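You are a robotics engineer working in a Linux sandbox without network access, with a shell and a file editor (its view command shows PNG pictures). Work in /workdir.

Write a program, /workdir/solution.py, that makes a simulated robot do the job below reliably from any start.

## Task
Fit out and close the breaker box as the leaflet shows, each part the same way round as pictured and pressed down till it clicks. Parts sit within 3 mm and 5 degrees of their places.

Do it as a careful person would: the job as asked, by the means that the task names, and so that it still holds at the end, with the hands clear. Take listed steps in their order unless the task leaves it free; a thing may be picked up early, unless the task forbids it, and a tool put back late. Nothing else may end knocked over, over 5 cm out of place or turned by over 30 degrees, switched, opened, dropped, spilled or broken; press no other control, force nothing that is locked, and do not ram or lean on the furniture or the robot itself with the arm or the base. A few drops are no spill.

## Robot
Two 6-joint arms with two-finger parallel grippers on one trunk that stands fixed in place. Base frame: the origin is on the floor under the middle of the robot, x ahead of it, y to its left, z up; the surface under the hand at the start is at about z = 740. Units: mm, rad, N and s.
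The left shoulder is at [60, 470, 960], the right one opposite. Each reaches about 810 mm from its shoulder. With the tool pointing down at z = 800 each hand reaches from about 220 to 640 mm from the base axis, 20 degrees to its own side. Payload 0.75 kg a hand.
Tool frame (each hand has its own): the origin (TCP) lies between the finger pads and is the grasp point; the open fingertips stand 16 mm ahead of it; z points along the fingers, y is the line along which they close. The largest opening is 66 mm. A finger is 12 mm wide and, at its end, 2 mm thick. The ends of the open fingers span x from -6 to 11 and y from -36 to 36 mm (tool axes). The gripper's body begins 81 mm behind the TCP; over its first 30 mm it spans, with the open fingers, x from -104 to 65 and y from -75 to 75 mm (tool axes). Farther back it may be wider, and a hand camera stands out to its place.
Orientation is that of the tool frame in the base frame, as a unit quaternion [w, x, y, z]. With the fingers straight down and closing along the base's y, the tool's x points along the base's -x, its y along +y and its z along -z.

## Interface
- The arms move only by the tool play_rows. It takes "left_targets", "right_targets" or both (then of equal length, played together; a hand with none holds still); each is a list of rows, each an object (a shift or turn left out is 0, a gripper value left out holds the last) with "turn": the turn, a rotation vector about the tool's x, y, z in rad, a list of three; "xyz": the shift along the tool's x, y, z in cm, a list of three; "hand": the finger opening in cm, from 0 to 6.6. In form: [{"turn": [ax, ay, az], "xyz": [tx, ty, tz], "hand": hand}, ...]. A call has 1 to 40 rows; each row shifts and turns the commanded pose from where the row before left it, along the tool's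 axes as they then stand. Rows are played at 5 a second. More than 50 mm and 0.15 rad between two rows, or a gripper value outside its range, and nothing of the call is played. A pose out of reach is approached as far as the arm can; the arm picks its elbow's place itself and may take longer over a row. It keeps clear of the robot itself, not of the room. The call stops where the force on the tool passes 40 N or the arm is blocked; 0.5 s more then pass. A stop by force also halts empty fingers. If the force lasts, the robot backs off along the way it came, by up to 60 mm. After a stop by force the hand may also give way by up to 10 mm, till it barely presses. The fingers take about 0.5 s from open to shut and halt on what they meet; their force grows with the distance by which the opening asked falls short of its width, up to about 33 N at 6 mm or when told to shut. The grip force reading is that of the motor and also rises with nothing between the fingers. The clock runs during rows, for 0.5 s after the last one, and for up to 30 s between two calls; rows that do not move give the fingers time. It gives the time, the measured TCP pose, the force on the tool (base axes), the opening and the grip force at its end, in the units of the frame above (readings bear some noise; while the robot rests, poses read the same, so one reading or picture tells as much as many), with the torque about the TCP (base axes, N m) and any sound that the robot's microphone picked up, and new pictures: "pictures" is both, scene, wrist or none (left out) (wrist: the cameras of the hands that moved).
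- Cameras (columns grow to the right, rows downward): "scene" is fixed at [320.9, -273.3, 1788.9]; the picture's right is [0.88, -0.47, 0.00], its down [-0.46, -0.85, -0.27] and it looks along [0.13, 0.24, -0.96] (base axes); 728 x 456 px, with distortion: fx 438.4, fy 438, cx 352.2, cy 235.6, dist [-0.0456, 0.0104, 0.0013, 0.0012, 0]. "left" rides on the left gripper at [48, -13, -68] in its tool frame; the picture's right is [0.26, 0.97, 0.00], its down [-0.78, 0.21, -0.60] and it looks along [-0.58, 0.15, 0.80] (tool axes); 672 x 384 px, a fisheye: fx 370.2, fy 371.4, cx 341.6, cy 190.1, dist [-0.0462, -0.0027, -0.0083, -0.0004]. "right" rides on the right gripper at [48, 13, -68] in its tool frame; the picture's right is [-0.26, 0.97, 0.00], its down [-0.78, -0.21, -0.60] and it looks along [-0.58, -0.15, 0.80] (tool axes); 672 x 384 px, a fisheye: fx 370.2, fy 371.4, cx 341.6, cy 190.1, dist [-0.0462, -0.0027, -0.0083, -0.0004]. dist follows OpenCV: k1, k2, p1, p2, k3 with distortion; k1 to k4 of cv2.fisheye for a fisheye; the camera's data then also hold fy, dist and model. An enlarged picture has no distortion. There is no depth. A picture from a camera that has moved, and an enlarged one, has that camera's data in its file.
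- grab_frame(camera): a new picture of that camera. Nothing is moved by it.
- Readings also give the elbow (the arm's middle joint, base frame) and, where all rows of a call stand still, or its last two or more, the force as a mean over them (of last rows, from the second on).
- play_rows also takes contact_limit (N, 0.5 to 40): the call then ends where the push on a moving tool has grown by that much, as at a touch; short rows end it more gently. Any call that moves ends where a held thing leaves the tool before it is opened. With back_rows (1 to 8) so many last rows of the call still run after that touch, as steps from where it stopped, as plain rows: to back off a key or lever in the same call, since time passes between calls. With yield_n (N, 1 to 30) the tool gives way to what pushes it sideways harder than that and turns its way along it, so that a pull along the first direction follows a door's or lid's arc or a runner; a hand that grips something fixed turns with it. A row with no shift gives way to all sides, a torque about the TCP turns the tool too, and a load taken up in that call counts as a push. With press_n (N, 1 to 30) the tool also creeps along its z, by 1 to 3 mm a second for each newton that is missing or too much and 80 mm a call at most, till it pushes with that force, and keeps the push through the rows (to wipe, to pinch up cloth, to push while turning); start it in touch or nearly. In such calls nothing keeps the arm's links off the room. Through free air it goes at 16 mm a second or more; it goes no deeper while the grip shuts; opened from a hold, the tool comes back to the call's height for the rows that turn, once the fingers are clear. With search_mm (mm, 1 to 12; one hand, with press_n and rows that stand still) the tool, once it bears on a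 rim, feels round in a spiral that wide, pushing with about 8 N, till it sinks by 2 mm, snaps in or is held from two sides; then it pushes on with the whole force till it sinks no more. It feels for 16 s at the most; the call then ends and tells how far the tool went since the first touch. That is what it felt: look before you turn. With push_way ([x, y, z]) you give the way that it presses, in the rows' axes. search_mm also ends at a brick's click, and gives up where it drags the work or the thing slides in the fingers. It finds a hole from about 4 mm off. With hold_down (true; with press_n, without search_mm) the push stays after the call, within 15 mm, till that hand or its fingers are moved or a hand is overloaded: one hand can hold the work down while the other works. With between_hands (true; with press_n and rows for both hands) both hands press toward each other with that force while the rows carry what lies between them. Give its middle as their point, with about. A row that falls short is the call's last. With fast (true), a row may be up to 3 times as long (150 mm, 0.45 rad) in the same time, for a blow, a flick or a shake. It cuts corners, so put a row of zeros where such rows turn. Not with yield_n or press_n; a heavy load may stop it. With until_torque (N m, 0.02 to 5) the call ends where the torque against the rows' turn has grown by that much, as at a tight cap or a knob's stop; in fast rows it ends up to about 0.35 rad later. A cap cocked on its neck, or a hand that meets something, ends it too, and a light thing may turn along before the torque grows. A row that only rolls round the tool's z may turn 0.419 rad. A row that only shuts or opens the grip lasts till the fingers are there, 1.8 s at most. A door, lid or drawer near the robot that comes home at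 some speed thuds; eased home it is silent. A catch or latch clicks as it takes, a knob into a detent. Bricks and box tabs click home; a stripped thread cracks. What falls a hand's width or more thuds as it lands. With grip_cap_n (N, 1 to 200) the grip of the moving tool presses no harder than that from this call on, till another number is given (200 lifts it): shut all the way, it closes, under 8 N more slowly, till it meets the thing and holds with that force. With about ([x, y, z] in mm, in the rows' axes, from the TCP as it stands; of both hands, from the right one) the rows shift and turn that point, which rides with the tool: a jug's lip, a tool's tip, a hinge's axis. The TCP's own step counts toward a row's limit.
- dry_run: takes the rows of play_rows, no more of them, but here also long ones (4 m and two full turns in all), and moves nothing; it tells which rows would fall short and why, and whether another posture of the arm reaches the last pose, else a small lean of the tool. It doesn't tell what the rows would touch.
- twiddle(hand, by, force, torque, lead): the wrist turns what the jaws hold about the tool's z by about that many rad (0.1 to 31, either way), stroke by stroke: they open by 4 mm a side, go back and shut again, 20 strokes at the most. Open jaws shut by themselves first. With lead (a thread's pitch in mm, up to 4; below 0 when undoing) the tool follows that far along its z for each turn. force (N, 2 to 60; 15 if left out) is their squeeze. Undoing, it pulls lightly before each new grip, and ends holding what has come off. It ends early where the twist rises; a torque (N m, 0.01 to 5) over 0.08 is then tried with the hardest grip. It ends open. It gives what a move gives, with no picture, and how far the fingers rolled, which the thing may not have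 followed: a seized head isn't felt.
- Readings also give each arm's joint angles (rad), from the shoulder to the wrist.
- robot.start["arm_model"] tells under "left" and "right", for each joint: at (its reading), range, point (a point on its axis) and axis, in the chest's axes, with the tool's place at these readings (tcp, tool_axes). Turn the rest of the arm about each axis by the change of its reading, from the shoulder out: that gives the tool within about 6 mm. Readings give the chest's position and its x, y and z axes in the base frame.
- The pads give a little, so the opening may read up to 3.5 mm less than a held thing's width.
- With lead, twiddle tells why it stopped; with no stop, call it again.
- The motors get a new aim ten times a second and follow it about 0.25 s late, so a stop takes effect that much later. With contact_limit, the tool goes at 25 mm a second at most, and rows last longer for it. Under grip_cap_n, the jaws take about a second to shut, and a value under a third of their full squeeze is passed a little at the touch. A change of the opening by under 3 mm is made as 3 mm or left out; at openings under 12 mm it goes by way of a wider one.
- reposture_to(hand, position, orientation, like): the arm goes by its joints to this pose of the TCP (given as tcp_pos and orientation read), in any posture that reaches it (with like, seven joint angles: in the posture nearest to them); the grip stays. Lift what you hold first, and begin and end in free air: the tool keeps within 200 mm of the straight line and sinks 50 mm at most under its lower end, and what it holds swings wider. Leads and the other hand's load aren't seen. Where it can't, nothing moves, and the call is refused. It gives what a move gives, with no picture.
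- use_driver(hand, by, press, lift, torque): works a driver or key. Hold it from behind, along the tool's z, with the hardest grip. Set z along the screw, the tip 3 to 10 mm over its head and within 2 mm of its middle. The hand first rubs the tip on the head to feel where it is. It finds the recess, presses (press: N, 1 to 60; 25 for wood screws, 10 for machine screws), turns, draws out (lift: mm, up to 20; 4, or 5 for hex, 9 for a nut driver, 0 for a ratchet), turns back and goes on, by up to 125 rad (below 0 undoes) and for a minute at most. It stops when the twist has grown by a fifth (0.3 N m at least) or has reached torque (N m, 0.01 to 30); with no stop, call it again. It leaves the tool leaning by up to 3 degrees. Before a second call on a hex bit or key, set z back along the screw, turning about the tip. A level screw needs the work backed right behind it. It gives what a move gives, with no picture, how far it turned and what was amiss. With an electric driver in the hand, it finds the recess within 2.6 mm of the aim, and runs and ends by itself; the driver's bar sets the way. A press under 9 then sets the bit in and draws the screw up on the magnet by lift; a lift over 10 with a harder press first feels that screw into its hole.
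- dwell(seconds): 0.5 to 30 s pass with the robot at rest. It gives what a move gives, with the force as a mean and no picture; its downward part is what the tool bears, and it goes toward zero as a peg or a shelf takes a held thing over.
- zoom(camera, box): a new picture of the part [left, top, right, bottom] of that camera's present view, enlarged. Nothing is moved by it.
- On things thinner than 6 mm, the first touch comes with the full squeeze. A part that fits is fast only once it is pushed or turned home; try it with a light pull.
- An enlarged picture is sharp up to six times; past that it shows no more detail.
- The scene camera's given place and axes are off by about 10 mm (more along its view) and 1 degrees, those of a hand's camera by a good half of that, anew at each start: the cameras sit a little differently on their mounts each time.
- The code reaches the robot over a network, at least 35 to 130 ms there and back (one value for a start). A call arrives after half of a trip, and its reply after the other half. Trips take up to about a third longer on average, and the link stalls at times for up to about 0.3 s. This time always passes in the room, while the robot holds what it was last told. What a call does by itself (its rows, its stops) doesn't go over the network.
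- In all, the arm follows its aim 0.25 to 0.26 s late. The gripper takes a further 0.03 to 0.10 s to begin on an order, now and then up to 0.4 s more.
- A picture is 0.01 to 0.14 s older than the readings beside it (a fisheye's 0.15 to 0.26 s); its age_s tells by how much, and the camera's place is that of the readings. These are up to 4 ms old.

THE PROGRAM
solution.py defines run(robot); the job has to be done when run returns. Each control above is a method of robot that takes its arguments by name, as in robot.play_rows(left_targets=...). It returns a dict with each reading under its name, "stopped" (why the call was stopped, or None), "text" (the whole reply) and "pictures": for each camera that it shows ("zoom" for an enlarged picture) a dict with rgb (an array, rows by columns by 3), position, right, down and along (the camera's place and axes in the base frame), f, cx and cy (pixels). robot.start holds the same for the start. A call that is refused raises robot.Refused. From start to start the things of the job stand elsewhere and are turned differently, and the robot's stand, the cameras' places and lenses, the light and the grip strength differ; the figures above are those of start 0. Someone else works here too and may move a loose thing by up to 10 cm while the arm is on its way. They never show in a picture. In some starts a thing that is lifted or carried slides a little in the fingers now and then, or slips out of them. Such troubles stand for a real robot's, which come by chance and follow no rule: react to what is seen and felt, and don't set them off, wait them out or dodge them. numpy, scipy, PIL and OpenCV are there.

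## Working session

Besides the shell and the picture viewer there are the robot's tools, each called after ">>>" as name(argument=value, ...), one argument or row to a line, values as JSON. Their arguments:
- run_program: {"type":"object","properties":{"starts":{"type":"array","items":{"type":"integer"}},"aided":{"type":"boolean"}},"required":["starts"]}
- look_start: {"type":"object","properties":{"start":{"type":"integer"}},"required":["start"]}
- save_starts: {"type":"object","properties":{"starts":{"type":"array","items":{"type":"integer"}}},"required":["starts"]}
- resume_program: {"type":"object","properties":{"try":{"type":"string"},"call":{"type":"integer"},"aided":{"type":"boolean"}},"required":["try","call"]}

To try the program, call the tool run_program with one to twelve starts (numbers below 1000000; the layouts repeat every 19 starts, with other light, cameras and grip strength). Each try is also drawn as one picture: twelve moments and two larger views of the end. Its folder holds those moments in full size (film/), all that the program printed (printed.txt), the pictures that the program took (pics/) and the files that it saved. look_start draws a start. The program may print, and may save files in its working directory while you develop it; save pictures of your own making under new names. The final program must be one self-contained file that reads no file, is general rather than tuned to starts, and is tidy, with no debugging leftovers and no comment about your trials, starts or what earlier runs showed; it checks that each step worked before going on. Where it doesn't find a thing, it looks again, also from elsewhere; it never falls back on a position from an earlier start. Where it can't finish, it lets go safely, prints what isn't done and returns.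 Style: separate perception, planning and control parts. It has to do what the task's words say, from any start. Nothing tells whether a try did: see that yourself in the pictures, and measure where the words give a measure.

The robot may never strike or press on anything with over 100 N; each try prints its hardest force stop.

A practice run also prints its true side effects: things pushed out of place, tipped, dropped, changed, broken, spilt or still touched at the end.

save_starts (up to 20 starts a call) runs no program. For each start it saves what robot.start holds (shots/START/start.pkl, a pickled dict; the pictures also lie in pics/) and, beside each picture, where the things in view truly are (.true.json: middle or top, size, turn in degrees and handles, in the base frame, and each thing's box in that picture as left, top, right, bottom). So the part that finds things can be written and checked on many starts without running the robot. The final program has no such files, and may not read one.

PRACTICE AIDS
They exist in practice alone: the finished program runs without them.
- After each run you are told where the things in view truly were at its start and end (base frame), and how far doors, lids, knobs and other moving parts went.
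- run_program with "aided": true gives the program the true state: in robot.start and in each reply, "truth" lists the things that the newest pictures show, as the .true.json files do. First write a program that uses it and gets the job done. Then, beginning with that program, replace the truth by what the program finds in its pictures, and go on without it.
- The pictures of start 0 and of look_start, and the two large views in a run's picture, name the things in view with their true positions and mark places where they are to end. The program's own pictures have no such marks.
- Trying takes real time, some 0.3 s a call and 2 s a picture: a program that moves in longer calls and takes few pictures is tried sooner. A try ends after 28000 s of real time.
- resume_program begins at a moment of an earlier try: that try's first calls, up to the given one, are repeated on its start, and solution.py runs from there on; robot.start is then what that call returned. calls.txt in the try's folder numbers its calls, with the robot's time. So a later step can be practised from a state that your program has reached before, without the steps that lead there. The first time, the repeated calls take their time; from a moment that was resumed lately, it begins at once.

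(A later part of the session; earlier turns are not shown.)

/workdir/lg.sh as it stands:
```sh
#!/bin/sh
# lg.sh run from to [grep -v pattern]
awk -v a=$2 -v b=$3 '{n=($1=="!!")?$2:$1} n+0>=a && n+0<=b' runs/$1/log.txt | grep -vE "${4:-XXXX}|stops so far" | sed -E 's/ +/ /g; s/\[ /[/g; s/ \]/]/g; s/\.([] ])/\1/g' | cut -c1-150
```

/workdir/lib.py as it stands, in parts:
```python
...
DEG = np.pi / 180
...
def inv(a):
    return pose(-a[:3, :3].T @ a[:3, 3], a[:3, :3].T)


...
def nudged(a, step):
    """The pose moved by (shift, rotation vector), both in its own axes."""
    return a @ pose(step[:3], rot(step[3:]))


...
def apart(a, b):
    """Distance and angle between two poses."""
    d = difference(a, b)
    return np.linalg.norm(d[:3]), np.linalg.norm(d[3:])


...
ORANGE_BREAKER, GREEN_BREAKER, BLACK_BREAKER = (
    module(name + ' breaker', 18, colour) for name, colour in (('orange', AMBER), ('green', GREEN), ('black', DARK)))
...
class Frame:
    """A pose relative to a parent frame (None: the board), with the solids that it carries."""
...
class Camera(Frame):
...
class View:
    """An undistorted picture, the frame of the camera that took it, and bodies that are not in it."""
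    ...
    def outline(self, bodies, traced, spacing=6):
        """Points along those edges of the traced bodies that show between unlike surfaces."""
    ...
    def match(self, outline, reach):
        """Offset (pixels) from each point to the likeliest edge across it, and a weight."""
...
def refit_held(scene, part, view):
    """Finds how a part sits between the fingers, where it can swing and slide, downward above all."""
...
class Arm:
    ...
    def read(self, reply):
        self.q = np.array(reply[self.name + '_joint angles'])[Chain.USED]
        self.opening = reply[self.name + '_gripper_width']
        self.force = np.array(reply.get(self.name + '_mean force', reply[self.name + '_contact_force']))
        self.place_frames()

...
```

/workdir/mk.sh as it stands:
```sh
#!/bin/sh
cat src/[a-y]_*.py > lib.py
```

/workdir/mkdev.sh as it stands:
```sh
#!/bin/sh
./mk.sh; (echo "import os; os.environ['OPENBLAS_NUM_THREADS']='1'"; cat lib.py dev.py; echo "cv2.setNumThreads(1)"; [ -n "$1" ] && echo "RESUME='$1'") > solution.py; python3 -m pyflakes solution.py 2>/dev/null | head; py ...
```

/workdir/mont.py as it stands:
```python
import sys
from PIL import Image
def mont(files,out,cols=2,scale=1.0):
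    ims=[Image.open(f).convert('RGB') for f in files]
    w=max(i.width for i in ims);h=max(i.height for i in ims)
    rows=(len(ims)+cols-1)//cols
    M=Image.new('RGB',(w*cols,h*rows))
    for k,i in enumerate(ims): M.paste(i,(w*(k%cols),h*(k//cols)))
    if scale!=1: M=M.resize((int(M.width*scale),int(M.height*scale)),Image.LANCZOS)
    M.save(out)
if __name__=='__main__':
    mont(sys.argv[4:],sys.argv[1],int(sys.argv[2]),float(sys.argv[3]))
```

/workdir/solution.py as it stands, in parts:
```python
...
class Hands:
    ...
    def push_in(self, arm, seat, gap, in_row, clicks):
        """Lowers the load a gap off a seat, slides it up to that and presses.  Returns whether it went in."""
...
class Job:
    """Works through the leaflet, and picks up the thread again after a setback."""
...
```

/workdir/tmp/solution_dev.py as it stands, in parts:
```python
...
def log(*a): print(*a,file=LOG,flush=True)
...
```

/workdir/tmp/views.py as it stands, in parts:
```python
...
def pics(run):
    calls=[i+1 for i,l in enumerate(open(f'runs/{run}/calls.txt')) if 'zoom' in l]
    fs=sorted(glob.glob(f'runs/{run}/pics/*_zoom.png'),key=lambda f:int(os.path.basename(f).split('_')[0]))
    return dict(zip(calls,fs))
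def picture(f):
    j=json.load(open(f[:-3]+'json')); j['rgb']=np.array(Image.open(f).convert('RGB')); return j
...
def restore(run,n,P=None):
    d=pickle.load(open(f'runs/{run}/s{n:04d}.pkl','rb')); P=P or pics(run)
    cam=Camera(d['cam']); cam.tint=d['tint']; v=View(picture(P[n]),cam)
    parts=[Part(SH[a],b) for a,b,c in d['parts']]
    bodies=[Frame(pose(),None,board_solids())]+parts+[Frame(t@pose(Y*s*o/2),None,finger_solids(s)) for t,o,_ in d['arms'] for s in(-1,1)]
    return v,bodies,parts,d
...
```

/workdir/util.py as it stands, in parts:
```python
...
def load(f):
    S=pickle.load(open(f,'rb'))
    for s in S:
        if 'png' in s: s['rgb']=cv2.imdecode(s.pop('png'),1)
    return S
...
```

View /workdir/tmp/m.png

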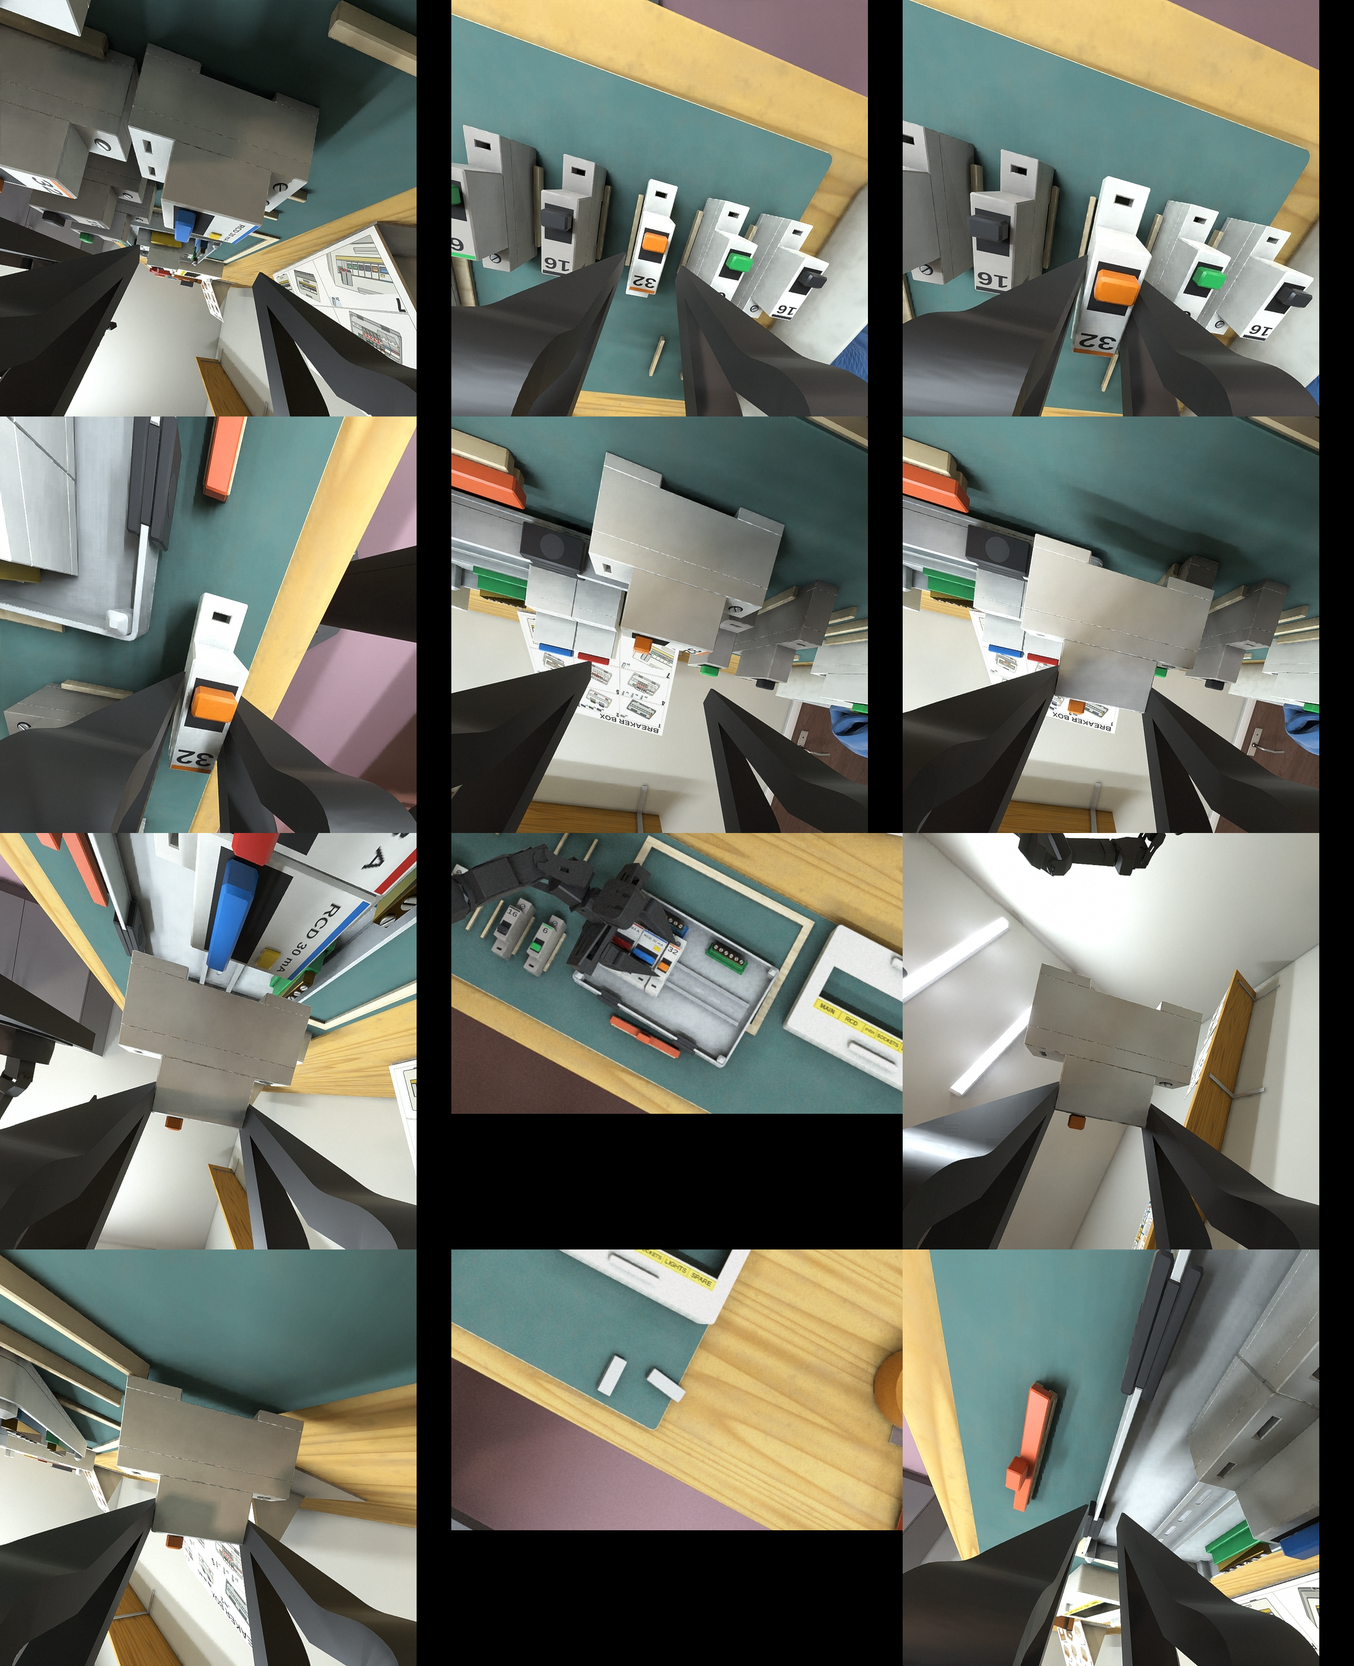

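```bash
cd /workdir && cat src/h_arm.py
```

```text
# ======================================================================================
# Control: one arm
# ======================================================================================

class Setback(Exception):
    """A step did not go as planned."""


class Stopped(Setback):
    """A move was cut short."""


class Empty(Setback):
    """The fingers shut on nothing."""


class Arm:
    """Moves an arm by its joints, allowing for their friction and give."""

    GIVE = np.array([4.0, 3.0, 4.0, 20.0, 15.0, 30.0]) / 1000  # rad per N m
    FRICTION = np.array([[-2.4, -4, -7.3, -1, -3.5, -2], [2.2, 2.8, 6.5, 3.5, 2.5, 2.5]]) / 1000
    SAG = np.array([[0, -66, -29, -150, -80, 0], [0, -16, -30, -150, -70, 0]]) / 1000  # rad per m of lever
    JITTER = np.array([0.6, 2, 3.5, 1.5, 1.5, 4]) / 1000
    DEEPEST = 12  # how far a press can take the tool beyond its goal without anything giving way

    def __init__(self, robot, name):
        start = robot.start
        self.robot, self.name = robot, name
        self.side = 1 if name == 'left' else -1
        self.chain = Chain(start['arm_model'][name])
        w, x, y, z = start[name + '_orientation']
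        tool = pose(start[name + '_tcp_pos'], Rotation.from_quat([x, y, z, w]).as_matrix())
        self.shoulder = pose(start['chest position'] + self.chain.shoulder)
        self.model = Calibration(self.chain, self.shoulder, inv(tool) @ camera_pose(start['pictures'][name]))
        self.hand = Frame(pose())
        self.camera = Camera(self.model.mount, self.hand)
        self.fingers = [Frame(pose(), self.hand, finger_solids(side)) for side in (-1, 1)]
        self.links = [Frame(pose(), self.hand, gripper_solids())] + [
            Frame(pose(), None, [box(50, 50, (-60, 340), OTHER, traced=False)]) for _ in range(2)]
        self.learnt_lag, self.trim = np.zeros((2, 2, 6))
        self.correction = (np.zeros(6), np.zeros(6))
        self.clicks, self.pops, self.load = 0, [], None
        self.read(start)
        self.aim = self.home = self.q

    def stand_aside(self):
        """Takes the arm out of the scene camera's way, to the place where it rests from then on."""
        self.home = plan_rest(self, self.robot.start['pictures']['scene']['position'])
        self.swing([self.home])
        self.sync()

    def anchor(self, robot_pose):
        self.model = Calibration(self.chain, robot_pose @ self.shoulder, self.model.mount)
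        self.place_frames()

    @property
    def tool(self):
        return self.hand.local

    @property
    def at_rest(self):
        return abs(self.q - self.home).max() < 0.1

    def local_error(self, q):
        """What the last picture showed beyond the calibration; it fades as the arm moves on."""
        where, step = self.correction
        return step * np.exp(-((q - where) ** 2).sum() / 0.2 ** 2)

    def place_frames(self):
        self.hand.local = nudged(self.model.forward(self.q), self.local_error(self.q))
        self.camera.local = self.model.mount
        for side, finger in zip((-1, 1), self.fingers):
            finger.local = pose(Y * side * self.opening / 2)
        _, points, axes = self.model.frames(self.q)
        for link, start, end in zip(self.links[1:], points[1:], points[2:]):
            along = unit(end - start)
            link.local = pose(start, np.c_[np.cross(axes[1], along), axes[1], along])

    def read(self, reply):
        self.q = np.array(reply[self.name + '_joint angles'])[Chain.USED]
        self.opening = reply[self.name + '_gripper_width']
        self.force = np.array(reply.get(self.name + '_mean force', reply[self.name + '_contact_force']))
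        self.place_frames()

    def heed(self, reply):
        """Takes in the reply to a move; the parts that click home are counted, less those that pop out again."""
        self.read(reply)
        sounds = str(reply.get('heard'))
        self.clicks += sounds.count('snap') - sounds.count('pop')
        self.pops += [apply(self.tool, TIP)] * sounds.count('pop')
        if reply['stopped'] or 'now the measured' in reply['text']:
            self.aim = self.q
            raise Stopped(f"the {self.name} arm was stopped: {reply['stopped']}")

    def joints_for(self, tool):
        q = self.model.solve(tool)[0]
        return self.model.solve(nudged(tool, -self.local_error(q)))[0]

    def jacobian(self, q, point):
        """Motion of a point of the tool (mm) and turn of the tool, for each joint's turn."""
        tool, points, axes = self.model.frames(q)
        return np.c_[np.cross(axes, apply(tool, point) - points), axes].T

    def lags(self, q):
        """How far the aim leads each joint that turns back (first row) or forth (second row)."""
        tool, points, axes = self.chain.frames(q)
        levers = np.cross(points[3] + 60 * tool[:3, 2] - points, axes)[:, 2] / 1000
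        return self.FRICTION + self.SAG * levers + self.learnt_lag + self.trim

    def sync(self):
        """Tells the robot the aim outright, since a sum of many rows drifts."""
        tool = self.shoulder @ self.chain.frames(self.aim)[0]
        orientation = np.roll(Rotation.from_matrix(tool[:3, :3]).as_quat(), 1)
        self.heed(self.robot.reposture_to(hand=self.name, position=tool[:3, 3].tolist(), orientation=orientation.tolist(),
                                          like=np.insert(self.aim, 2, 0).tolist()))

    def send(self, aims, opening=None, still=0):
        """Plays a list of joint aims, one to a row where they lie near enough together."""
        rows, last = [], self.chain.frames(self.aim)[0]
        for aim in aims:
            tool = self.chain.frames(aim)[0]
            shift, turn = apart(last, tool)
            count = int(max(shift / 48, turn / 0.145)) + 1
            way = [between(last, tool, i / count) for i in range(count + 1)]
            rows += [{'xyz': list(step[:3] / 10), 'turn': list(step[3:])} for step in map(difference, way, way[1:])]
            self.aim, last = aim, tool
        rows += [{'xyz': [0, 0, 0]} for _ in range(still)]
        if opening is not None:
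            rows[0]['hand'] = float(np.clip(opening, 0, 66)) / 10
        for first in range(0, len(rows), 40):
            self.heed(self.robot.play_rows(**{self.name + '_targets': rows[first:first + 40]}))

    def follow(self, path, opening=None, still=0, push=None):
        """Leads the joints through the path and tells which way each went last.

        A joint that is to stand still is aimed well within its friction.  push adds a force: (vector, point of the tool).
        """
        aims, last, heading = [], self.q, np.zeros(6)
        low, high = self.lags(self.q)
        margin = np.minimum((high - low) / 2, 0.009)
        idle = np.clip(self.aim - self.q, low + margin, high - margin)
        for q in path:
            moves = abs(q - last) > 0.0008
            heading, last = np.where(moves, np.sign(q - last), heading), np.where(moves, q, last)
            aims.append(q + np.select([heading < 0, heading > 0], list(self.lags(q)), idle))
            if push is not None:
                aims[-1] += self.GIVE * (push[0] @ self.jacobian(q, push[1])[:3]) / 1000
        self.send(aims, opening, still)
        return np.array([heading < 0, heading > 0])

    def follow_freely(self, path, opening=None, still=0):
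        """Follows a path in free air, and learns from where the joints come to rest."""
        before, way = self.q, np.array([[-1], [1]])
        went = self.follow(path, opening, still)
        excess, moved = np.clip(self.aim - self.q - self.lags(self.q), -0.006, 0.006), abs(self.q - before) > 0.002
        self.learnt_lag += 0.08 * went * moved * (excess + self.trim)
        self.trim = np.clip(np.where(moved, 0.3 * (self.trim + went * excess),
                                     self.trim + 0.7 * went * way * np.maximum(way * excess, 0)), -0.009, 0.009)

    def swing(self, waypoints, opening=None, pace=35):
        """Travels through joint waypoints in free air, easing in and out; pace is in mm a row."""
        path = []
        for a, b in zip([self.q] + list(waypoints), waypoints):
            count = int(max(abs(b - a) * [700, 700, 450, 300, 300, 280]) / pace * 1.3) + 1
            path += [a + (b - a) * (1 - np.cos(np.pi * (i + 1) / count)) / 2 for i in range(count)]
        self.trim *= 0
        self.follow(path, opening, still=1)

    def line(self, goal, pace):
        shift, turn = apart(self.tool, goal)
        count = int(max(shift, 200 * turn) / pace) + 1
        return [self.joints_for(between(self.tool, goal, (i + 1) / count)) for i in range(count)]

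    def glide(self, goal, pace=10, opening=None):
        self.trim *= 0
        self.follow(self.line(goal, pace), opening)

    def step_to(self, goal, point, within=(0.8, 0.8, 1.5)):
        """Joint angles that bring a point of the tool near its goal; a joint turns only if that is worth its jitter."""
        scale = np.r_[within, [0.018 * min(within)] * 3]
        error = np.r_[-self.miss(goal, point), rotvec(goal @ inv(self.tool))] / scale
        used = np.array(list(itertools.product((0, 1), repeat=6)))[:, None]
        slopes = used * self.jacobian(self.q, point) / scale[:, None]
        across = slopes.transpose(0, 2, 1)
        steps = np.linalg.solve(across @ slopes + np.eye(6) / 0.04 ** 2, across @ error[:, None])
        costs = (((slopes @ steps)[..., 0] - error) ** 2).sum(1) + ((slopes * self.JITTER) ** 2).sum((1, 2))
        return self.q + steps[costs.argmin(), :, 0]

    def miss(self, goal, point):
        return apply(self.tool, point) - apply(goal, point)

    def settle(self, goal, point, within=(0.8, 0.8, 1.5), tries=12):
        """Corrects in free air till the point of the tool is where the goal has it."""
        for _ in range(tries):
            if (abs(self.miss(goal, point)) < within).all() and apart(self.tool, goal)[1] < 2 * DEG:
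                break
            self.follow_freely([self.step_to(goal, point, np.minimum(within, (1, 1, 2)))])

    def lower(self, goal, point, beyond):
        """Goes down to a pose and a little beyond, in short steps, till something holds the tool up."""
        start = self.miss(goal, point)[2]
        for height in np.linspace(start, -beyond, int(max(start + beyond, 0) / 3) + 2)[1:]:
            if self.miss(goal, point)[2] > height + 1:
                self.follow([self.step_to(shifted(goal, height * Z), point)])
            trace('  lower', height, self.miss(goal, point), self.force)
            if self.miss(goal, point)[2] > height + 4.5:
                break

    def work_in(self, goal, point):
        """Lowers the load into a seat, circling under a light push where it catches.  Returns whether it had to circle."""
        self.lower(goal, point, 2)
        circled = False
        for radius, force in ((0, 6), (1.5, 6), (2.5, 7), (3.5, 8), (1.5, 10), (3, 11)):
            height = self.miss(goal, point)[2]
            if height < (3.2 if radius else 2):
                break
            offsets = [radius * rot(Z * a)[0] for a in np.arange(9 if radius else 0) * np.pi / 4] + [0 * X]
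            self.follow([self.joints_for(shifted(goal, o + (height - 1) * Z)) for o in offsets], push=(-force * Z, point))
            trace('  wiggle', radius, self.miss(goal, point), self.force, self.opening)
            if 4 < self.miss(goal, point)[2] < height - 2:
                self.lower(goal, point, 2)
            circled = radius > 0
        return circled

    def slide(self, goal, point):
        """Moves a load that rests on something sideways till it is over its goal."""
        for _ in range(3):
            self.follow([self.step_to(shifted(goal, self.miss(goal, point)[2] * Z), point, (0.8, 0.5, 1))])
            trace('  slide', self.miss(goal, point), self.force)
            if abs(self.miss(goal, point)[1]) < 0.8:
                break

    def press(self, goal, point, hardest, clicks):
        """Presses down harder and harder till the count of clicks has passed the given one, or something gives way."""
        for force in np.linspace(10, hardest, round((hardest - 10) / 4) + 1):
            if self.clicks > clicks or self.miss(goal, point)[2] < -self.DEEPEST:
                break
            q = self.step_to(shifted(goal, self.miss(goal, point)[2] * Z), point)
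            q[1] = max(q[1], self.q[1]) + 0.002
            try:
                self.follow([q], push=(-force * Z, point), still=1)
            except Stopped:
                break
            trace('  press', force, self.miss(goal, point), self.force, self.opening)
        self.relax()

    def haul(self, goals):
        """Drags what the fingers hold through some poses, pushing as hard as that takes."""
        push = np.zeros(3)
        for goal in goals:
            for _ in range(6):
                try:
                    self.follow(self.line(goal, 2.5), push=(push, TIP))
                except Stopped:
                    push = np.zeros(3)
                trace('  haul', push, self.miss(goal, TIP), self.force, self.opening)
                if np.linalg.norm(self.miss(goal, TIP)) < 2:
                    break
                push = np.clip(push - np.clip(0.6 * self.miss(goal, TIP), -4, 4), -15, 15)

    def relax(self):
        self.send([self.q + self.lags(self.q).mean(0)])

    def grip(self, opening):
        self.send([self.aim], opening, still=3)
```

```bash
cd /workdir && cat src/c_kinematics.py; sed -n 519,545p runs/058_start277/calls.txt | tr '\n' ';'
```

```text
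# ======================================================================================
# Kinematics
# ======================================================================================

class Chain:
    """An arm as built: waist, shoulder, elbow and a spherical wrist, with the shoulder as origin."""

    USED = [0, 1, 3, 4, 5, 6]

    def __init__(self, model):
        at, points, axes, self.limits = (np.array(model[key])[self.USED]
                                         for key in ('at', 'point', 'axis', 'range'))
        self.shoulder = points[1]
        upper, fore = points[2] - points[1], points[4] - points[2]
        self.upper, self.fore = np.linalg.norm(upper), np.linalg.norm(fore)
        self.hand = np.linalg.norm(model['tcp'] - points[4])
        self.sign = np.sign(axes[0][2])
        ahead = np.array([np.cos(at[0]), self.sign * np.sin(at[0]), 0])
        self.crank = np.arctan2(upper @ ahead, upper[2]) - at[1]

    def frames(self, q):
        """Tool pose, and a point on and the direction of each joint's axis."""
        waist = rot(Z * self.sign * q[0])
        side = waist[:, 1]
        elbow = self.upper * (waist @ rot(Y * (q[1] + self.crank)))[:, 2]
        fore = waist @ rot(Y * (q[1] + q[2])) @ rot(Z * self.sign * q[3])
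        wrist = elbow + self.fore * fore[:, 2]
        tool = fore @ rot(Y * q[4]) @ rot(Z * self.sign * q[5])
        points = np.array([0 * elbow, 0 * elbow, elbow, wrist, wrist, wrist])
        axes = np.array([self.sign * Z, side, side, self.sign * fore[:, 2], fore[:, 1],
                         self.sign * tool[:, 2]])
        return pose(wrist + self.hand * tool[:, 2], tool), points, axes

    def solve(self, tools):
        """Joint angles (elbow up, wrist bent down) and wrist distances for an array of poses."""
        turn = tools[..., :3, :3]
        wrist = tools[..., :3, 3] - self.hand * turn[..., 2]
        reach = np.linalg.norm(wrist, axis=-1)
        bearing = np.arctan2(wrist[..., 1], wrist[..., 0])
        bend = np.arccos(np.clip((reach ** 2 - self.upper ** 2 - self.fore ** 2)
                                 / (2 * self.upper * self.fore), -1, 1))
        lean = (np.arccos(wrist[..., 2] / reach)
                - np.arctan2(self.fore * np.sin(bend), self.upper + self.fore * np.cos(bend)))
        c, s, cp, sp = np.cos(bearing), np.sin(bearing), np.cos(lean + bend), np.sin(lean + bend)
        fore = np.stack([np.stack([c * cp, s * cp, -sp], -1), np.stack([-s, c, 0 * c], -1),
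                         np.stack([c * sp, s * sp, cp], -1)], -2)
        rest = fore @ turn
        q = np.stack([self.sign * bearing, lean - self.crank, bend + self.crank,
                      self.sign * np.arctan2(rest[..., 1, 2], rest[..., 0, 2]),
                      np.arccos(np.clip(rest[..., 2, 2], -1, 1)),
                      self.sign * np.arctan2(rest[..., 2, 1], -rest[..., 2, 0])], -1)
        return q, reach


class Calibration:
    """An arm as it truly is: its shoulder's pose, its joints' offsets and its camera's mount.

    All three are fitted to the camera poses that the pictures have given so far.
    """

    JOINT_NOISE = np.array([0.6, 0.6, 0.6, 1.5, 1.5, 1.5]) / 1000
    PRIOR = block_diag(spread((25, 25, 15), (0.25, 0.25, 1.0)),
                       np.diag([0.005, 0.012, 0.012, 0.05, 0.04, 0.06]) ** 2, spread((5, 5, 9), 0.5))

    def __init__(self, chain, shoulder, mount):
        self.chain, self.nominal = chain, (shoulder, mount)
        self.shoulder, self.offsets, self.mount = shoulder, np.zeros(6), mount
        self.covariance = self.PRIOR
        self.sightings, self.mounts = [], []

    def frames(self, q):
        tool, points, axes = self.chain.frames(q + self.offsets)
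        return self.shoulder @ tool, apply(self.shoulder, points), axes @ self.shoulder[:3, :3].T

    def forward(self, q):
        return self.frames(q)[0]

    def solve(self, tools):
        q, reach = self.chain.solve(inv(self.shoulder) @ tools)
        return q - self.offsets, reach

    def linearised(self, q):
        """The camera's pose, its slope in the fitted values, and the scatter that they leave."""
        tool, points, axes = self.frames(q)
        camera = tool @ self.mount
        turn = camera[:3, :3]
        joints = np.c_[np.cross(axes, camera[:3, 3] - points) @ turn, axes @ turn].T
        slope = np.c_[adjoint(inv(camera) @ self.shoulder), joints, np.eye(6)]
        return camera, slope, joints * self.JOINT_NOISE ** 2 @ joints.T + spread(0.3, 0.1)

    def doubt(self, q):
        """Covariance of the tool's pose, as far as it shows in the hand's pictures."""
        _, slope, noise = self.linearised(q)
        carry = adjoint(self.mount)
        return carry @ (slope @ self.covariance @ slope.T + noise) @ carry.T

    def add_sighting(self, q, tool, information):
        carry = adjoint(inv(self.mount))
        doubt = carry @ np.linalg.inv(information + np.linalg.inv(spread(50, 20))) @ carry.T
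        self.sightings.append((q, tool @ self.mount, np.linalg.inv(4 * doubt + self.linearised(q)[2])))
        del self.sightings[8:-32]
        self.fit()

    def add_mount(self, mount, information):
        doubt = np.linalg.inv(information + np.linalg.inv(spread(50, 20)))
        self.mounts.append((mount, np.linalg.inv(9 * doubt + spread(0.3, 0.1))))
        self.fit()

    def carry(self, move):
        """Moves the arm as a whole against the board."""
        self.shoulder, self.nominal = move @ self.shoulder, (move @ self.nominal[0], self.nominal[1])
        self.sightings = [(q, move @ seen, weight) for q, seen, weight in self.sightings]

    def fit(self):
        stiffness = np.linalg.inv(self.PRIOR)
        for _ in range(4 if len(self.sightings) < 10 else 1):
            pull = np.r_[difference(self.shoulder, self.nominal[0]), -self.offsets,
                         difference(self.mount, self.nominal[1])]
            terms = [(np.eye(18)[12:], difference(self.mount, m), w) for m, w in self.mounts]
            for q, seen, weight in self.sightings:
                camera, slope, _ = self.linearised(q)
                terms.append((slope, difference(camera, seen), weight))
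            step, trust = np.zeros(18), np.ones(len(terms))
            for _ in range(3):
                self.covariance = np.linalg.inv(
                    stiffness + sum(t * s.T @ w @ s for t, (s, _, w) in zip(trust, terms)))
                step = self.covariance @ (stiffness @ pull
                                          + sum(t * s.T @ w @ r for t, (s, r, w) in zip(trust, terms)))
                trust = [1 / (1 + (r - s @ step) @ w @ (r - s @ step) / 15) for s, r, w in terms]
            self.shoulder, self.mount = nudged(self.shoulder, step[:6]), nudged(self.mount, step[12:])
            self.offsets = self.offsets + step[6:12]

519 805.2 s play_rows;520 805.9 s play_rows;521 806.0 s zoom;522 807.0 s play_rows;523 807.8 s play_rows;524 808.6 s play_rows;525 809.3 s play_rows;526 811.9 s play_rows;527 811.9 s zoom;528 813.0 s play_rows;529 813.1 s zoom;530 815.5 s play_rows;531 818.1 s play_rows;532 819.0 s play_rows;533 819.8 s play_rows;534 822.7 s play_rows;535 823.5 s play_rows;536 823.5 s zoom;537 830.0 s play_rows;538 830.8 s reposture_to;539 831.5 s play_rows;540 832.3 s play_rows;541 833.1 s play_rows;542 833.8 s play_rows;543 834.6 s play_rows;544 834.6 s zoom;545 835.6 s play_rows;
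```

```bash
cd /workdir && python3 - <<'E'
import ast
s=open('src/f_scene.py').read(); t=ast.parse(s)
for n in ast.walk(t):
    if isinstance(n,ast.FunctionDef) and n.name in('find_base','refit_held','glance'):
        print(ast.get_source_segment(s,n),'\n')
E
cd runs/058_start277/pics && python3 /workdir/mont.py /workdir/tmp/m.png 2 0.7 567_zoom.png 575_zoom.png
```

```text
def glance(scene, arm, base_doubt=1):
    """A view from the hand's camera, by which the arm's model and the base's pose are corrected."""
    picture = scene.robot.zoom(camera=arm.name, box=[75, 0, 615, 200])['pictures']['zoom']
    view, model, base = View(picture, arm.camera, arm.links), arm.model, scene.base
    if len(model.mounts) < 3 and not arm.load:
        find_fingers(arm, view)
    bodies, doubt = scene.bodies(), model.doubt(arm.q)
    traced = [scene.board, base] + [p for p in scene.fitted() if p.shape.material == WHITE]
    priors = {arm.hand: (arm.tool, 2 * doubt),
              base: (base.local, base_doubt ** 2 * base.leeway((0.8, 0.8, 0.15), (0.1, 0.15, 0.4)))}
    if np.trace(doubt[:3, :3]) + 150 ** 2 * np.trace(doubt[3:, 3:]) > 5 ** 2:
        align(view, bodies, arm.hand, doubt)
    information = refine([view], bodies, traced, priors, (12 * base_doubt, 12, 8, 5, 3, 2))
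    fit, count = agreement([view], bodies, traced)
    trace('glance', arm.name, fit, count, (arm.tool - priors[arm.hand][0])[:3, 3], 'base', base.local[:3, 3], rotvec(base.local) / DEG)
    if fit > 0.2 and count > 40:
        shared = information[:6, 6:] @ np.linalg.solve(information[6:, 6:] + np.linalg.inv(priors[base][1]), information[6:, :6])
        model.add_sighting(arm.q, arm.tool, information[:6, :6] - shared)
        arm.correction = (arm.q, difference(model.forward(arm.q), arm.camera.world @ inv(model.mount)))
    else:
        base.local = priors[base][0]
    arm.place_frames()
    return view 

def refit_held(scene, part, view):
    """Finds how a part sits between the fingers, where it can swing and slide, downward above all."""
    others, shape, hand, results = scene.bodies(part), part.shape, part.parent.world, []
    evidence, rng = Evidence(view, others, 5), np.random.default_rng(0)
    seeds = sunk = pose(np.outer((0, -10, -20, -30), hand[2, :3])) @ part.gripped
    for size in (1, 0.5, 0.25, 0.12):
        steps = rng.normal(size=(800 // len(seeds), len(seeds), 3)) * (6, 22 * DEG, 6) * size
        swings = Rotation.from_rotvec((steps * Y).reshape(-1, 3)).as_matrix().reshape(*steps.shape, 3)
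        poses = (pose(TIP + steps * (X + Z), swings) @ pose(-TIP) @ seeds).reshape(-1, 4, 4)
        seeds = poses[np.argsort(-evidence.score(shape, hand @ poses, 1.5))[:10]]
    for start, play in [(part.gripped, 0.6), (seeds[0], 1.5)] + [(placed, 3) for placed in sunk]:
        carry, part.local = adjoint(inv(start) @ pose(TIP)), start
        leeway = carry @ spread((play, 0.4, play), (1, 2 + play, 1)) @ carry.T
        refine([view], others + [part], [part], {part: (start, leeway)}, (12, 8, 5, 3, 2) if play < 2 else (24, 16, 8, 5, 3, 2))
        slide = hand[:3, :3] @ (apply(start, shape.middle) - apply(part.gripped, shape.middle))
        oddness = np.linalg.norm(slide / (25, 25, 25 if slide[2] > 0 else 70)) + apart(start, part.gripped)[1]
        if not results or within_solids(apply_all(inv(part.local)[None], TIP[None]), shape.solids, 4).any():
            results.append((agreement([view], others + [part], [part])[0] / (1 + oddness), part.local))
    trace('  held', *[r[0] for r in results], '|', *[apart(part.gripped, r[1])[0] for r in results])
    (fit, part.local), (best_fit, best) = results[0], max(results, key=lambda r: r[0])
    if best_fit > 1.25 * fit + 0.03:
        part.local = part.gripped = best
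    if face_mark(part, [evidence]):
        part.gripped = part.local 

def find_base(self):
        """Looks from above whether the base has slid, and where to."""
        base, bodies, rng = self.base, self.bodies(), np.random.default_rng(0)
        view = View(self.zoom(base.middle - (130, 170, 0), base.middle + (130, 170, 0)), self.camera)
        traced, before = [base] + self.fitted(), base.local
        results = [(0.2, before)]
        top = next((p for p in traced if p.shape is COVER), base)
        evidence, seeds = Evidence(view, self.bodies(base)), before[None]
        for size in (1, 0.4, 0.15, 0.06):
            steps = rng.normal(size=(1000, 3)) * (30, 30, 8 * DEG) * size
            poses = np.repeat(seeds, 1000 // len(seeds), 0) @ pose(steps * (X + Y), Rotation.from_rotvec(steps * Z).as_matrix())
            seeds = poses[np.argsort(-evidence.score(top.shape, poses @ inv(before) @ top.world, 1.5))[:10]]
        for base.local, tilt in ((before, 0.2), (seeds[0], 1)):
            leeway = base.leeway((4, 4, 1.5 * tilt), (tilt, tilt, 2))
            refine([view], bodies, traced, {base: (base.local, leeway)}, (12, 8, 8, 5, 3, 2))
            results.append((agreement([view], bodies, traced)[0] / (1 + tilt / 10), base.local))
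        base.local = max(results, key=lambda r: r[0])[1]
        trace('  base?', *[r[0] for r in results[1:]], (base.local - before)[:3, 3], base, view)
        shift, turn = apart(before, base.local)
        if shift < 1.8 and turn < 1.2 * DEG:
            base.local = before 
```

View /workdir/tmp/m.png

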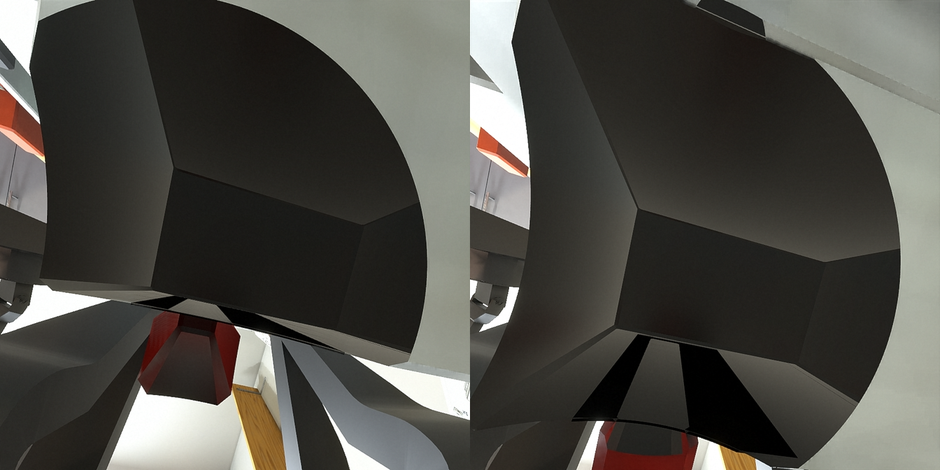

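```bash
cd /workdir && python3 - <<'E'
import ast
for f,names in (('src/e_search.py',('face_mark',)),('src/d_vision.py',('agreement',))):
    s=open(f).read(); t=ast.parse(s)
    for n in ast.walk(t):
        if isinstance(n,ast.FunctionDef) and n.name in names: print(ast.get_source_segment(s,n),'\n')
E
cat > tmp/blind.py <<'E'
import glob,cv2,numpy as np,sys,json,os
for d in sorted(glob.glob('runs/05[4-8]_*')):
    out=[]; n=0
    for f in sorted(glob.glob(d+'/pics/*_zoom.png'),key=lambda f:int(os.path.basename(f).split('_')[0]))[:450]:
        try: j=json.load(open(f[:-3]+'json'))
        except Exception: continue
        if j['position'][2]>900: continue
        im=cv2.imread(f,cv2.IMREAD_REDUCED_COLOR_4); n+=1
        if im is None: continue
        h,w=im.shape[:2]; c=im[int(.15*h):int(.55*h),int(.2*w):int(.75*w)].astype(int)
        dark=((c.max(2)<85)&(c.max(2)-c.min(2)<16)).mean()
        if dark>0.75: out.append((os.path.basename(f)[:-9],round(dark,2),round(j['position'][2]),round(j['along'][2],2)))
    if out: print(d,n,[(a,float(b),c,e) for a,b,c,e in out])
E
python3 tmp/blind.py
```

```text
def face_mark(part, evidences):
    """Turns a part end for end if its mark plainly shows on the other side.  Returns whether it did."""
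    if part.shape.mark == part.shape.material:
        return False
    ways, marks = part.local @ pose(rotation=YAWS[::6]), []
    for part.local in ways:
        marks.append([e.support(part)[1] for e in evidences])
    turned = max(np.subtract(marks[1], marks[0]), key=abs) > 0.4
    part.local = ways[int(turned)]
    trace('  FLIPPED', part.shape.name, *marks) if turned else 0
    return turned 

def agreement(views, bodies, traced, spacing=6):
    """Mean edge strength along the traced bodies' outlines, and the number of points on them."""
    scores = [np.zeros(0)]
    for view in views:
        outline = view.outline(bodies, traced, spacing)
        if len(outline):
            offset, weight = view.match(outline, 2)
            scores.append(weight * np.exp(-(offset / 1.5) ** 2))
    scores = np.concatenate(scores)
    return scores.sum() / (len(scores) + 3), len(scores) 

runs/054_start241 58 [('475', 0.77, 819, 0.1)]
runs/055_start247 97 [('760', 0.85, 807, 0.06)]
runs/055_start252 73 [('641', 0.99, 815, 0.07)]
runs/056_start257 74 [('678', 0.82, 810, 0.07)]
runs/056_start258 123 [('1297', 0.86, 832, 0.14)]
runs/056_start260 87 [('891', 0.8, 819, 0.1)]
runs/057_start267 86 [('867', 0.78, 832, 0.11), ('874', 0.79, 833, 0.09)]
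runs/057_start271 77 [('559', 0.76, 830, 0.07), ('581', 0.76, 830, 0.06), ('591', 1.0, 819, 0.06)]
runs/057_start274 73 [('690', 0.78, 830, -0.07)]
runs/058_start277 58 [('567', 1.0, 829, 0.11), ('575', 0.99, 820, 0.11), ('698', 0.8, 842, -0.03), ('721', 0.83, 843, -0.02), ('725', 0.8, 841, -0.01)]
runs/058_start283 79 [('671', 0.86, 824, 0.16)]
```

```bash
cd /workdir && python3 mont.py tmp/m.png 4 0.42 runs/055_start252/pics/641_zoom.png runs/057_start271/pics/591_zoom.png runs/056_start258/pics/1297_zoom.png runs/058_start283/pics/671_zoom.png && python3 - <<'E'
exec(open('tmp/views.py').read())
P=pics('055_start252'); n=[k for k,f in P.items() if f.endswith('/641_zoom.png')][0]; print(n)
os.system(f'./lg.sh 055_start252 {n-8} {n+8} "lower|press"')
# distribution of the held fits in dev runs
import collections
v=[]
for f in glob.glob('runs/0[45]*/log.txt'):
    for l in open(f):
        m=re.match(r'(\d+) +held ([\d. ]+)\|',l)
        if m: v.append((max(map(float,m.group(2).split())),float(m.group(2).split()[0]),f[5:-8],int(m.group(1))))
a=np.array([x[0] for x in v]); print(len(a),np.histogram(a,[0,.03,.06,.09,.12,.15,.2,.3,1])[0])
print([x for x in v if x[0]<0.16 and x[0]>1.25*x[1]+0.03])
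os.system('grep -H FLIPPED runs/0[3-5]*/log.txt | cut -c1-150 | tail -30')
E
```

```text
588 lined up [0.1 0 -0.6]
591 wiggle 0 [-0.7 -2.9 8.4] [15 -10.4 -2] 44.20
592 wiggle 1.50 [-2 0.1 1.8] [9.3 -4.2 -4.3] 44.20
593 base? 0.51 0.48 [-0.9 0.7 0] <base [-12 1 23] t3/3 err [0.4 0.2 0.7] dy-0> v593
595 glance left 0.41 124 [-0.1 0.1 -0.9] base [-12 1 3.9] [0.2 2.7 0.2]
595 held 0.31 0.00 0.00 | 1.16 1.78 10.00
595 carrying <orange [-12 18 45] t3/3 err [-0.8 -0.1 -1.3] dy-0> v595
595 re-aimed [-1.7 -2.2 0.6] [1.3 -0.1 0.5]
596 slide [-1.2 -0.9 -0.2] [2.9 -1 -7.2]
597 slide [-0.5 -1 0.4] [-3.1 1.2 -3]
598 slide [-0.5 -1 0.4] [-1.7 0.2 -2.6]
 !! 600 ['heard: snap, pop'] None
 !! 601 ['heard: snap'] None
runs/052_start212/log.txt:1021   FLIPPED cover [0.03641565920887488, 0.03750651234050484] [0.9254130874820141, 0.9354123199163425]
runs/052_start213/log.txt:326   FLIPPED main switch [0.007025547662960623, 0.007691176661276532] [0.9032206798611985, 0.7080377682516317]
runs/052_start213/log.txt:398   FLIPPED safety switch [0.12257546733055634, 0.11411048105607435] [0.9127424016074323, 0.9363499482867732]
runs/052_start213/log.txt:507   FLIPPED orange breaker [0.04696392019269701, 0.036875914356279266] [0.7789125686806427, 0.9199276688734501]
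runs/052_start213/log.txt:545   FLIPPED black breaker [0.987473909461491, 0.306124343921102] [0.9905895450874157, 0.9831922714866006]
runs/052_start213/log.txt:585   FLIPPED black breaker [0.39735579121591946, 0.2298389506354457] [0.9387198788546816, 0.9714529337521866]
runs/052_start213/log.txt:628   FLIPPED green breaker [0.07448008853593285, 0.10918269564325996] [0.5987486021171522, 0.9236901445098941]
runs/052_start213/log.txt:671   FLIPPED green breaker [0.10598477563314934, 0.12018882419381823] [0.7214516891252917, 0.9582689432725406]
runs/052_start213/log.txt:758   FLIPPED cover [0.04366961451668656, 0.04342974129558501] [0.9054418150390912, 0.949424359371189]
runs/052_start214/log.txt:491   FLIPPED main switch [0.04909628421402011, 0.0033333334025059252] [0.8697609024036954, 0.8857199121236269]
runs/052_start214/log.txt:546   FLIPPED safety switch [0.07176355093263383] [0.958237157347276]
runs/052_start214/log.txt:631   FLIPPED orange breaker [0.04954512896762643] [0.7894474113923742]
runs/052_start214/log.txt:694   FLIPPED black breaker [0.22581455110080612, 0.16698779160828114] [0.927095141811071, 0.9130394350681127]
runs/052_start214/log.txt:771   FLIPPED black breaker [0.32201995851838183, 0.2619951626748184] [0.9932624915869934, 0.9904645652059587]
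runs/052_start214/log.txt:838   FLIPPED green breaker [0.09353005782665451, 0.04691176590345362] [0.8279733716779285, 0.9194954691464985]
runs/052_start214/log.txt:922   FLIPPED green breaker [0.11347771107047129, 0.11708451078181537] [0.8125156351595559, 0.9263693769738234]
runs/052_start214/log.txt:1044   FLIPPED cover [0.03885992574153727] [0.9276822984758759]
runs/052_start215/log.txt:304   FLIPPED main switch [0.0028582090202635573, 0.002227272773090976] [0.842457271922904, 0.8956851806656999]
runs/052_start215/log.txt:350   FLIPPED safety switch [0.043259806410573864] [0.8687653837032913]
runs/052_start215/log.txt:433   FLIPPED orange breaker [0.04633780374084338] [0.4940583795230015]
runs/052_start215/log.txt:488   FLIPPED orange breaker [0.052672899934547344] [0.5461341330330851]
runs/052_start215/log.txt:518   FLIPPED black breaker [0.322949700165868, 0.2028735114891484] [0.9322205190526441, 0.9270938134307269]
runs/052_start215/log.txt:563   FLIPPED black breaker [0.9697299467989366, 0.30681463965884465] [0.9926295709283703, 0.9812412411568567]
runs/052_start215/log.txt:600   FLIPPED green breaker [0.08020144154605784, 0.1164951360834988] [0.6318314476759384, 0.8489933301138398]
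runs/052_start215/log.txt:644   FLIPPED green breaker [0.149213828951056, 0.11823280800193074] [0.7270147228455647, 0.8956188376088366]
runs/052_start215/log.txt:732   FLIPPED cover [0.04338582271646032] [0.8979021323290224]
runs/052_start217/log.txt:744   FLIPPED main switch [0.01627807503685674, 0.05355102091799586] [0.6512812800550212, 0.33333333333333337]
runs/052_start217/log.txt:749   FLIPPED main switch [0.016556149876532072, 0.05355102091799586] [0.6529896155019136, 0.33333333333333337]
runs/056_start255/log.txt:22   FLIPPED safety switch [0.02409569399529382] [0.8622512992602496]
runs/056_start256/log.txt:1395   FLIPPED green breaker [0.2406329231548913, 0.15547922914047982] [0.8247717421537809, 0.07917922355790998]
595
6413 [   0    0    5    8    1    5  172 6222]
[]
```

View /workdir/tmp/m.png

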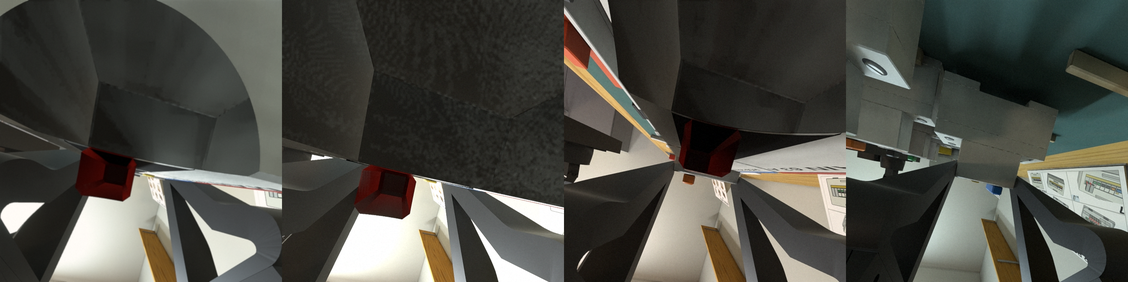

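```bash
cd /workdir && cat > tmp/r277.py <<'E'
exec(open('tmp/views.py').read())
import lib
lib.trace=lambda *a: print('   ',*[np.round(x,2) if not isinstance(x,str) else x for x in a])
class Sc:
    def __init__(s,b): s.b=b
    def bodies(s,part=None): return [b for b in s.b if b is not part]
# geometry of the like moment in 252, pictures of 277, with the camera displaced a little
rng=np.random.default_rng(1)
for f in ('567','575'):
  flips=0; turns=[]
  for k in range(16):
    v,bodies,parts,d=restore('055_start252',595)
    T=[t for t,o,own in d['arms'] if own][0]
    cam=Camera(nudged(d['cam'],rng.normal(size=6)*[2,2,2,.02,.02,.02])); cam.tint=d['tint']
    v=View(picture(f'runs/058_start277/pics/{f}_zoom.png'),cam)
    p=[p for p in parts if p.shape is ORANGE_BREAKER][0]; w=p.world; p.parent=Frame(T); p.local=p.gripped=inv(T)@w; before=p.local
    lib.trace=lambda *a:0
    refit_held(Sc(bodies),p,v); turns.append(round(apart(before,p.local)[1]/DEG))
  print(f,turns)
v=[]
for f in glob.glob('runs/0[345]*/log.txt'):
    for l in open(f):
        if 're-aimed' in l:
            x=list(map(float,re.findall(r'-?[\d.]+',l.split('re-aimed')[1]))); v.append((np.linalg.norm(x[:3]),np.linalg.norm(x[3:6])))
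v=np.array(v); print(len(v),np.percentile(v,[50,90,99,100],axis=0).T)
E
python3 - < tmp/r277.py; grep -n "re-aimed" src/*.py
```

```text
567 [0, 0, 0, 0, 0, 5, 0, 2, 0, 13, 10, 0, 3, 0, 0, 15]
575 [0, 13, 0, 12, 15, 0, 0, 6, 0, 0, 19, 8, 0, 0, 0, 28]
70 [[2.3  4.49 7.72 7.72]
 [0.89 1.82 3.1  4.21]]
src/i_skills.py:247:                trace('  re-aimed', arm.miss(goal, point), rotvec(goal @ inv(arm.tool)) / DEG)
```

```bash
cd /workdir && cat > tmp/vis.py <<'E'
exec(open('tmp/views.py').read())
rows=[]
for d in sorted(glob.glob('runs/05[56]_*')):
    run=d[5:]; P=pics(run)
    for l in open(d+'/log.txt'):
        m=re.match(r'(\d+) +carrying <(.{4,7}?) \[(.*?)\]',l)
        if not m or int(m.group(1)) not in P: continue
        n=int(m.group(1)); mid=np.array(list(map(float,m.group(3).split())))
        try: v,bodies,parts,dd=restore(run,n,P)
        except Exception as e: continue
        p=min(parts,key=lambda p:np.linalg.norm(p.middle-mid)+100*(not p.shape.name.startswith(m.group(2).strip())))
        c=len(v.outline(bodies,[p],6)); c0=len(v.outline([p]+bodies[-4:],[p],6))
        rows.append((p.shape.name,c,c0,run,n))
pickle.dump(rows,open('tmp/vis.pkl','wb'))
for name in sorted({r[0] for r in rows}):
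    r=sorted([x for x in rows if x[0]==name],key=lambda x:x[1])
    print(name,len(r),'median',r[len(r)//2][1],'lowest',[(x[1],x[2]) for x in r[:7]],r[0][3:])
E
timeout 550 python3 - < tmp/vis.py
```

```text
black breaker 178 median 207 lowest [(93, 241), (127, 185), (129, 129), (131, 131), (135, 244), (135, 135), (135, 135)] ('055_start246', 1026)
blanking plate 110 median 72 lowest [(38, 63), (47, 72), (61, 61), (62, 62), (63, 63), (63, 63), (64, 64)] ('055_start247', 1195)
busbar 223 median 164 lowest [(74, 74), (75, 75), (78, 78), (78, 78), (82, 82), (82, 82), (82, 82)] ('055_start252', 903)
cable entry 285 median 99 lowest [(69, 69), (69, 69), (69, 69), (70, 70), (70, 70), (70, 70), (70, 70)] ('056_start258', 571)
cover 43 median 508 lowest [(289, 321), (320, 320), (330, 333), (331, 331), (336, 336), (336, 342), (367, 367)] ('056_start256', 1815)
earth bar 66 median 165 lowest [(108, 108), (109, 109), (124, 124), (125, 125), (127, 127), (134, 134), (134, 134)] ('056_start258', 1010)
green breaker 208 median 218 lowest [(101, 243), (109, 244), (119, 119), (120, 120), (128, 233), (133, 235), (139, 139)] ('056_start262', 1172)
main switch 122 median 271 lowest [(117, 160), (121, 121), (122, 144), (123, 123), (126, 126), (127, 127), (131, 131)] ('056_start255', 1109)
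neutral bar 92 median 164 lowest [(114, 114), (114, 114), (115, 115), (115, 115), (123, 123), (125, 125), (127, 127)] ('055_start247', 472)
orange breaker 81 median 226 lowest [(24, 218), (47, 187), (72, 202), (110, 266), (122, 231), (135, 135), (136, 136)] ('055_start252', 595)
safety switch 127 median 212 lowest [(51, 201), (100, 263), (120, 147), (125, 125), (125, 125), (126, 126), (128, 128)] ('056_start259', 991)
```

```bash
cd /workdir && ./mkdev.sh && cat >> solution.py <<'E'
Job.ATTEMPTS=3
E
echo ok
```

```text
ok
```

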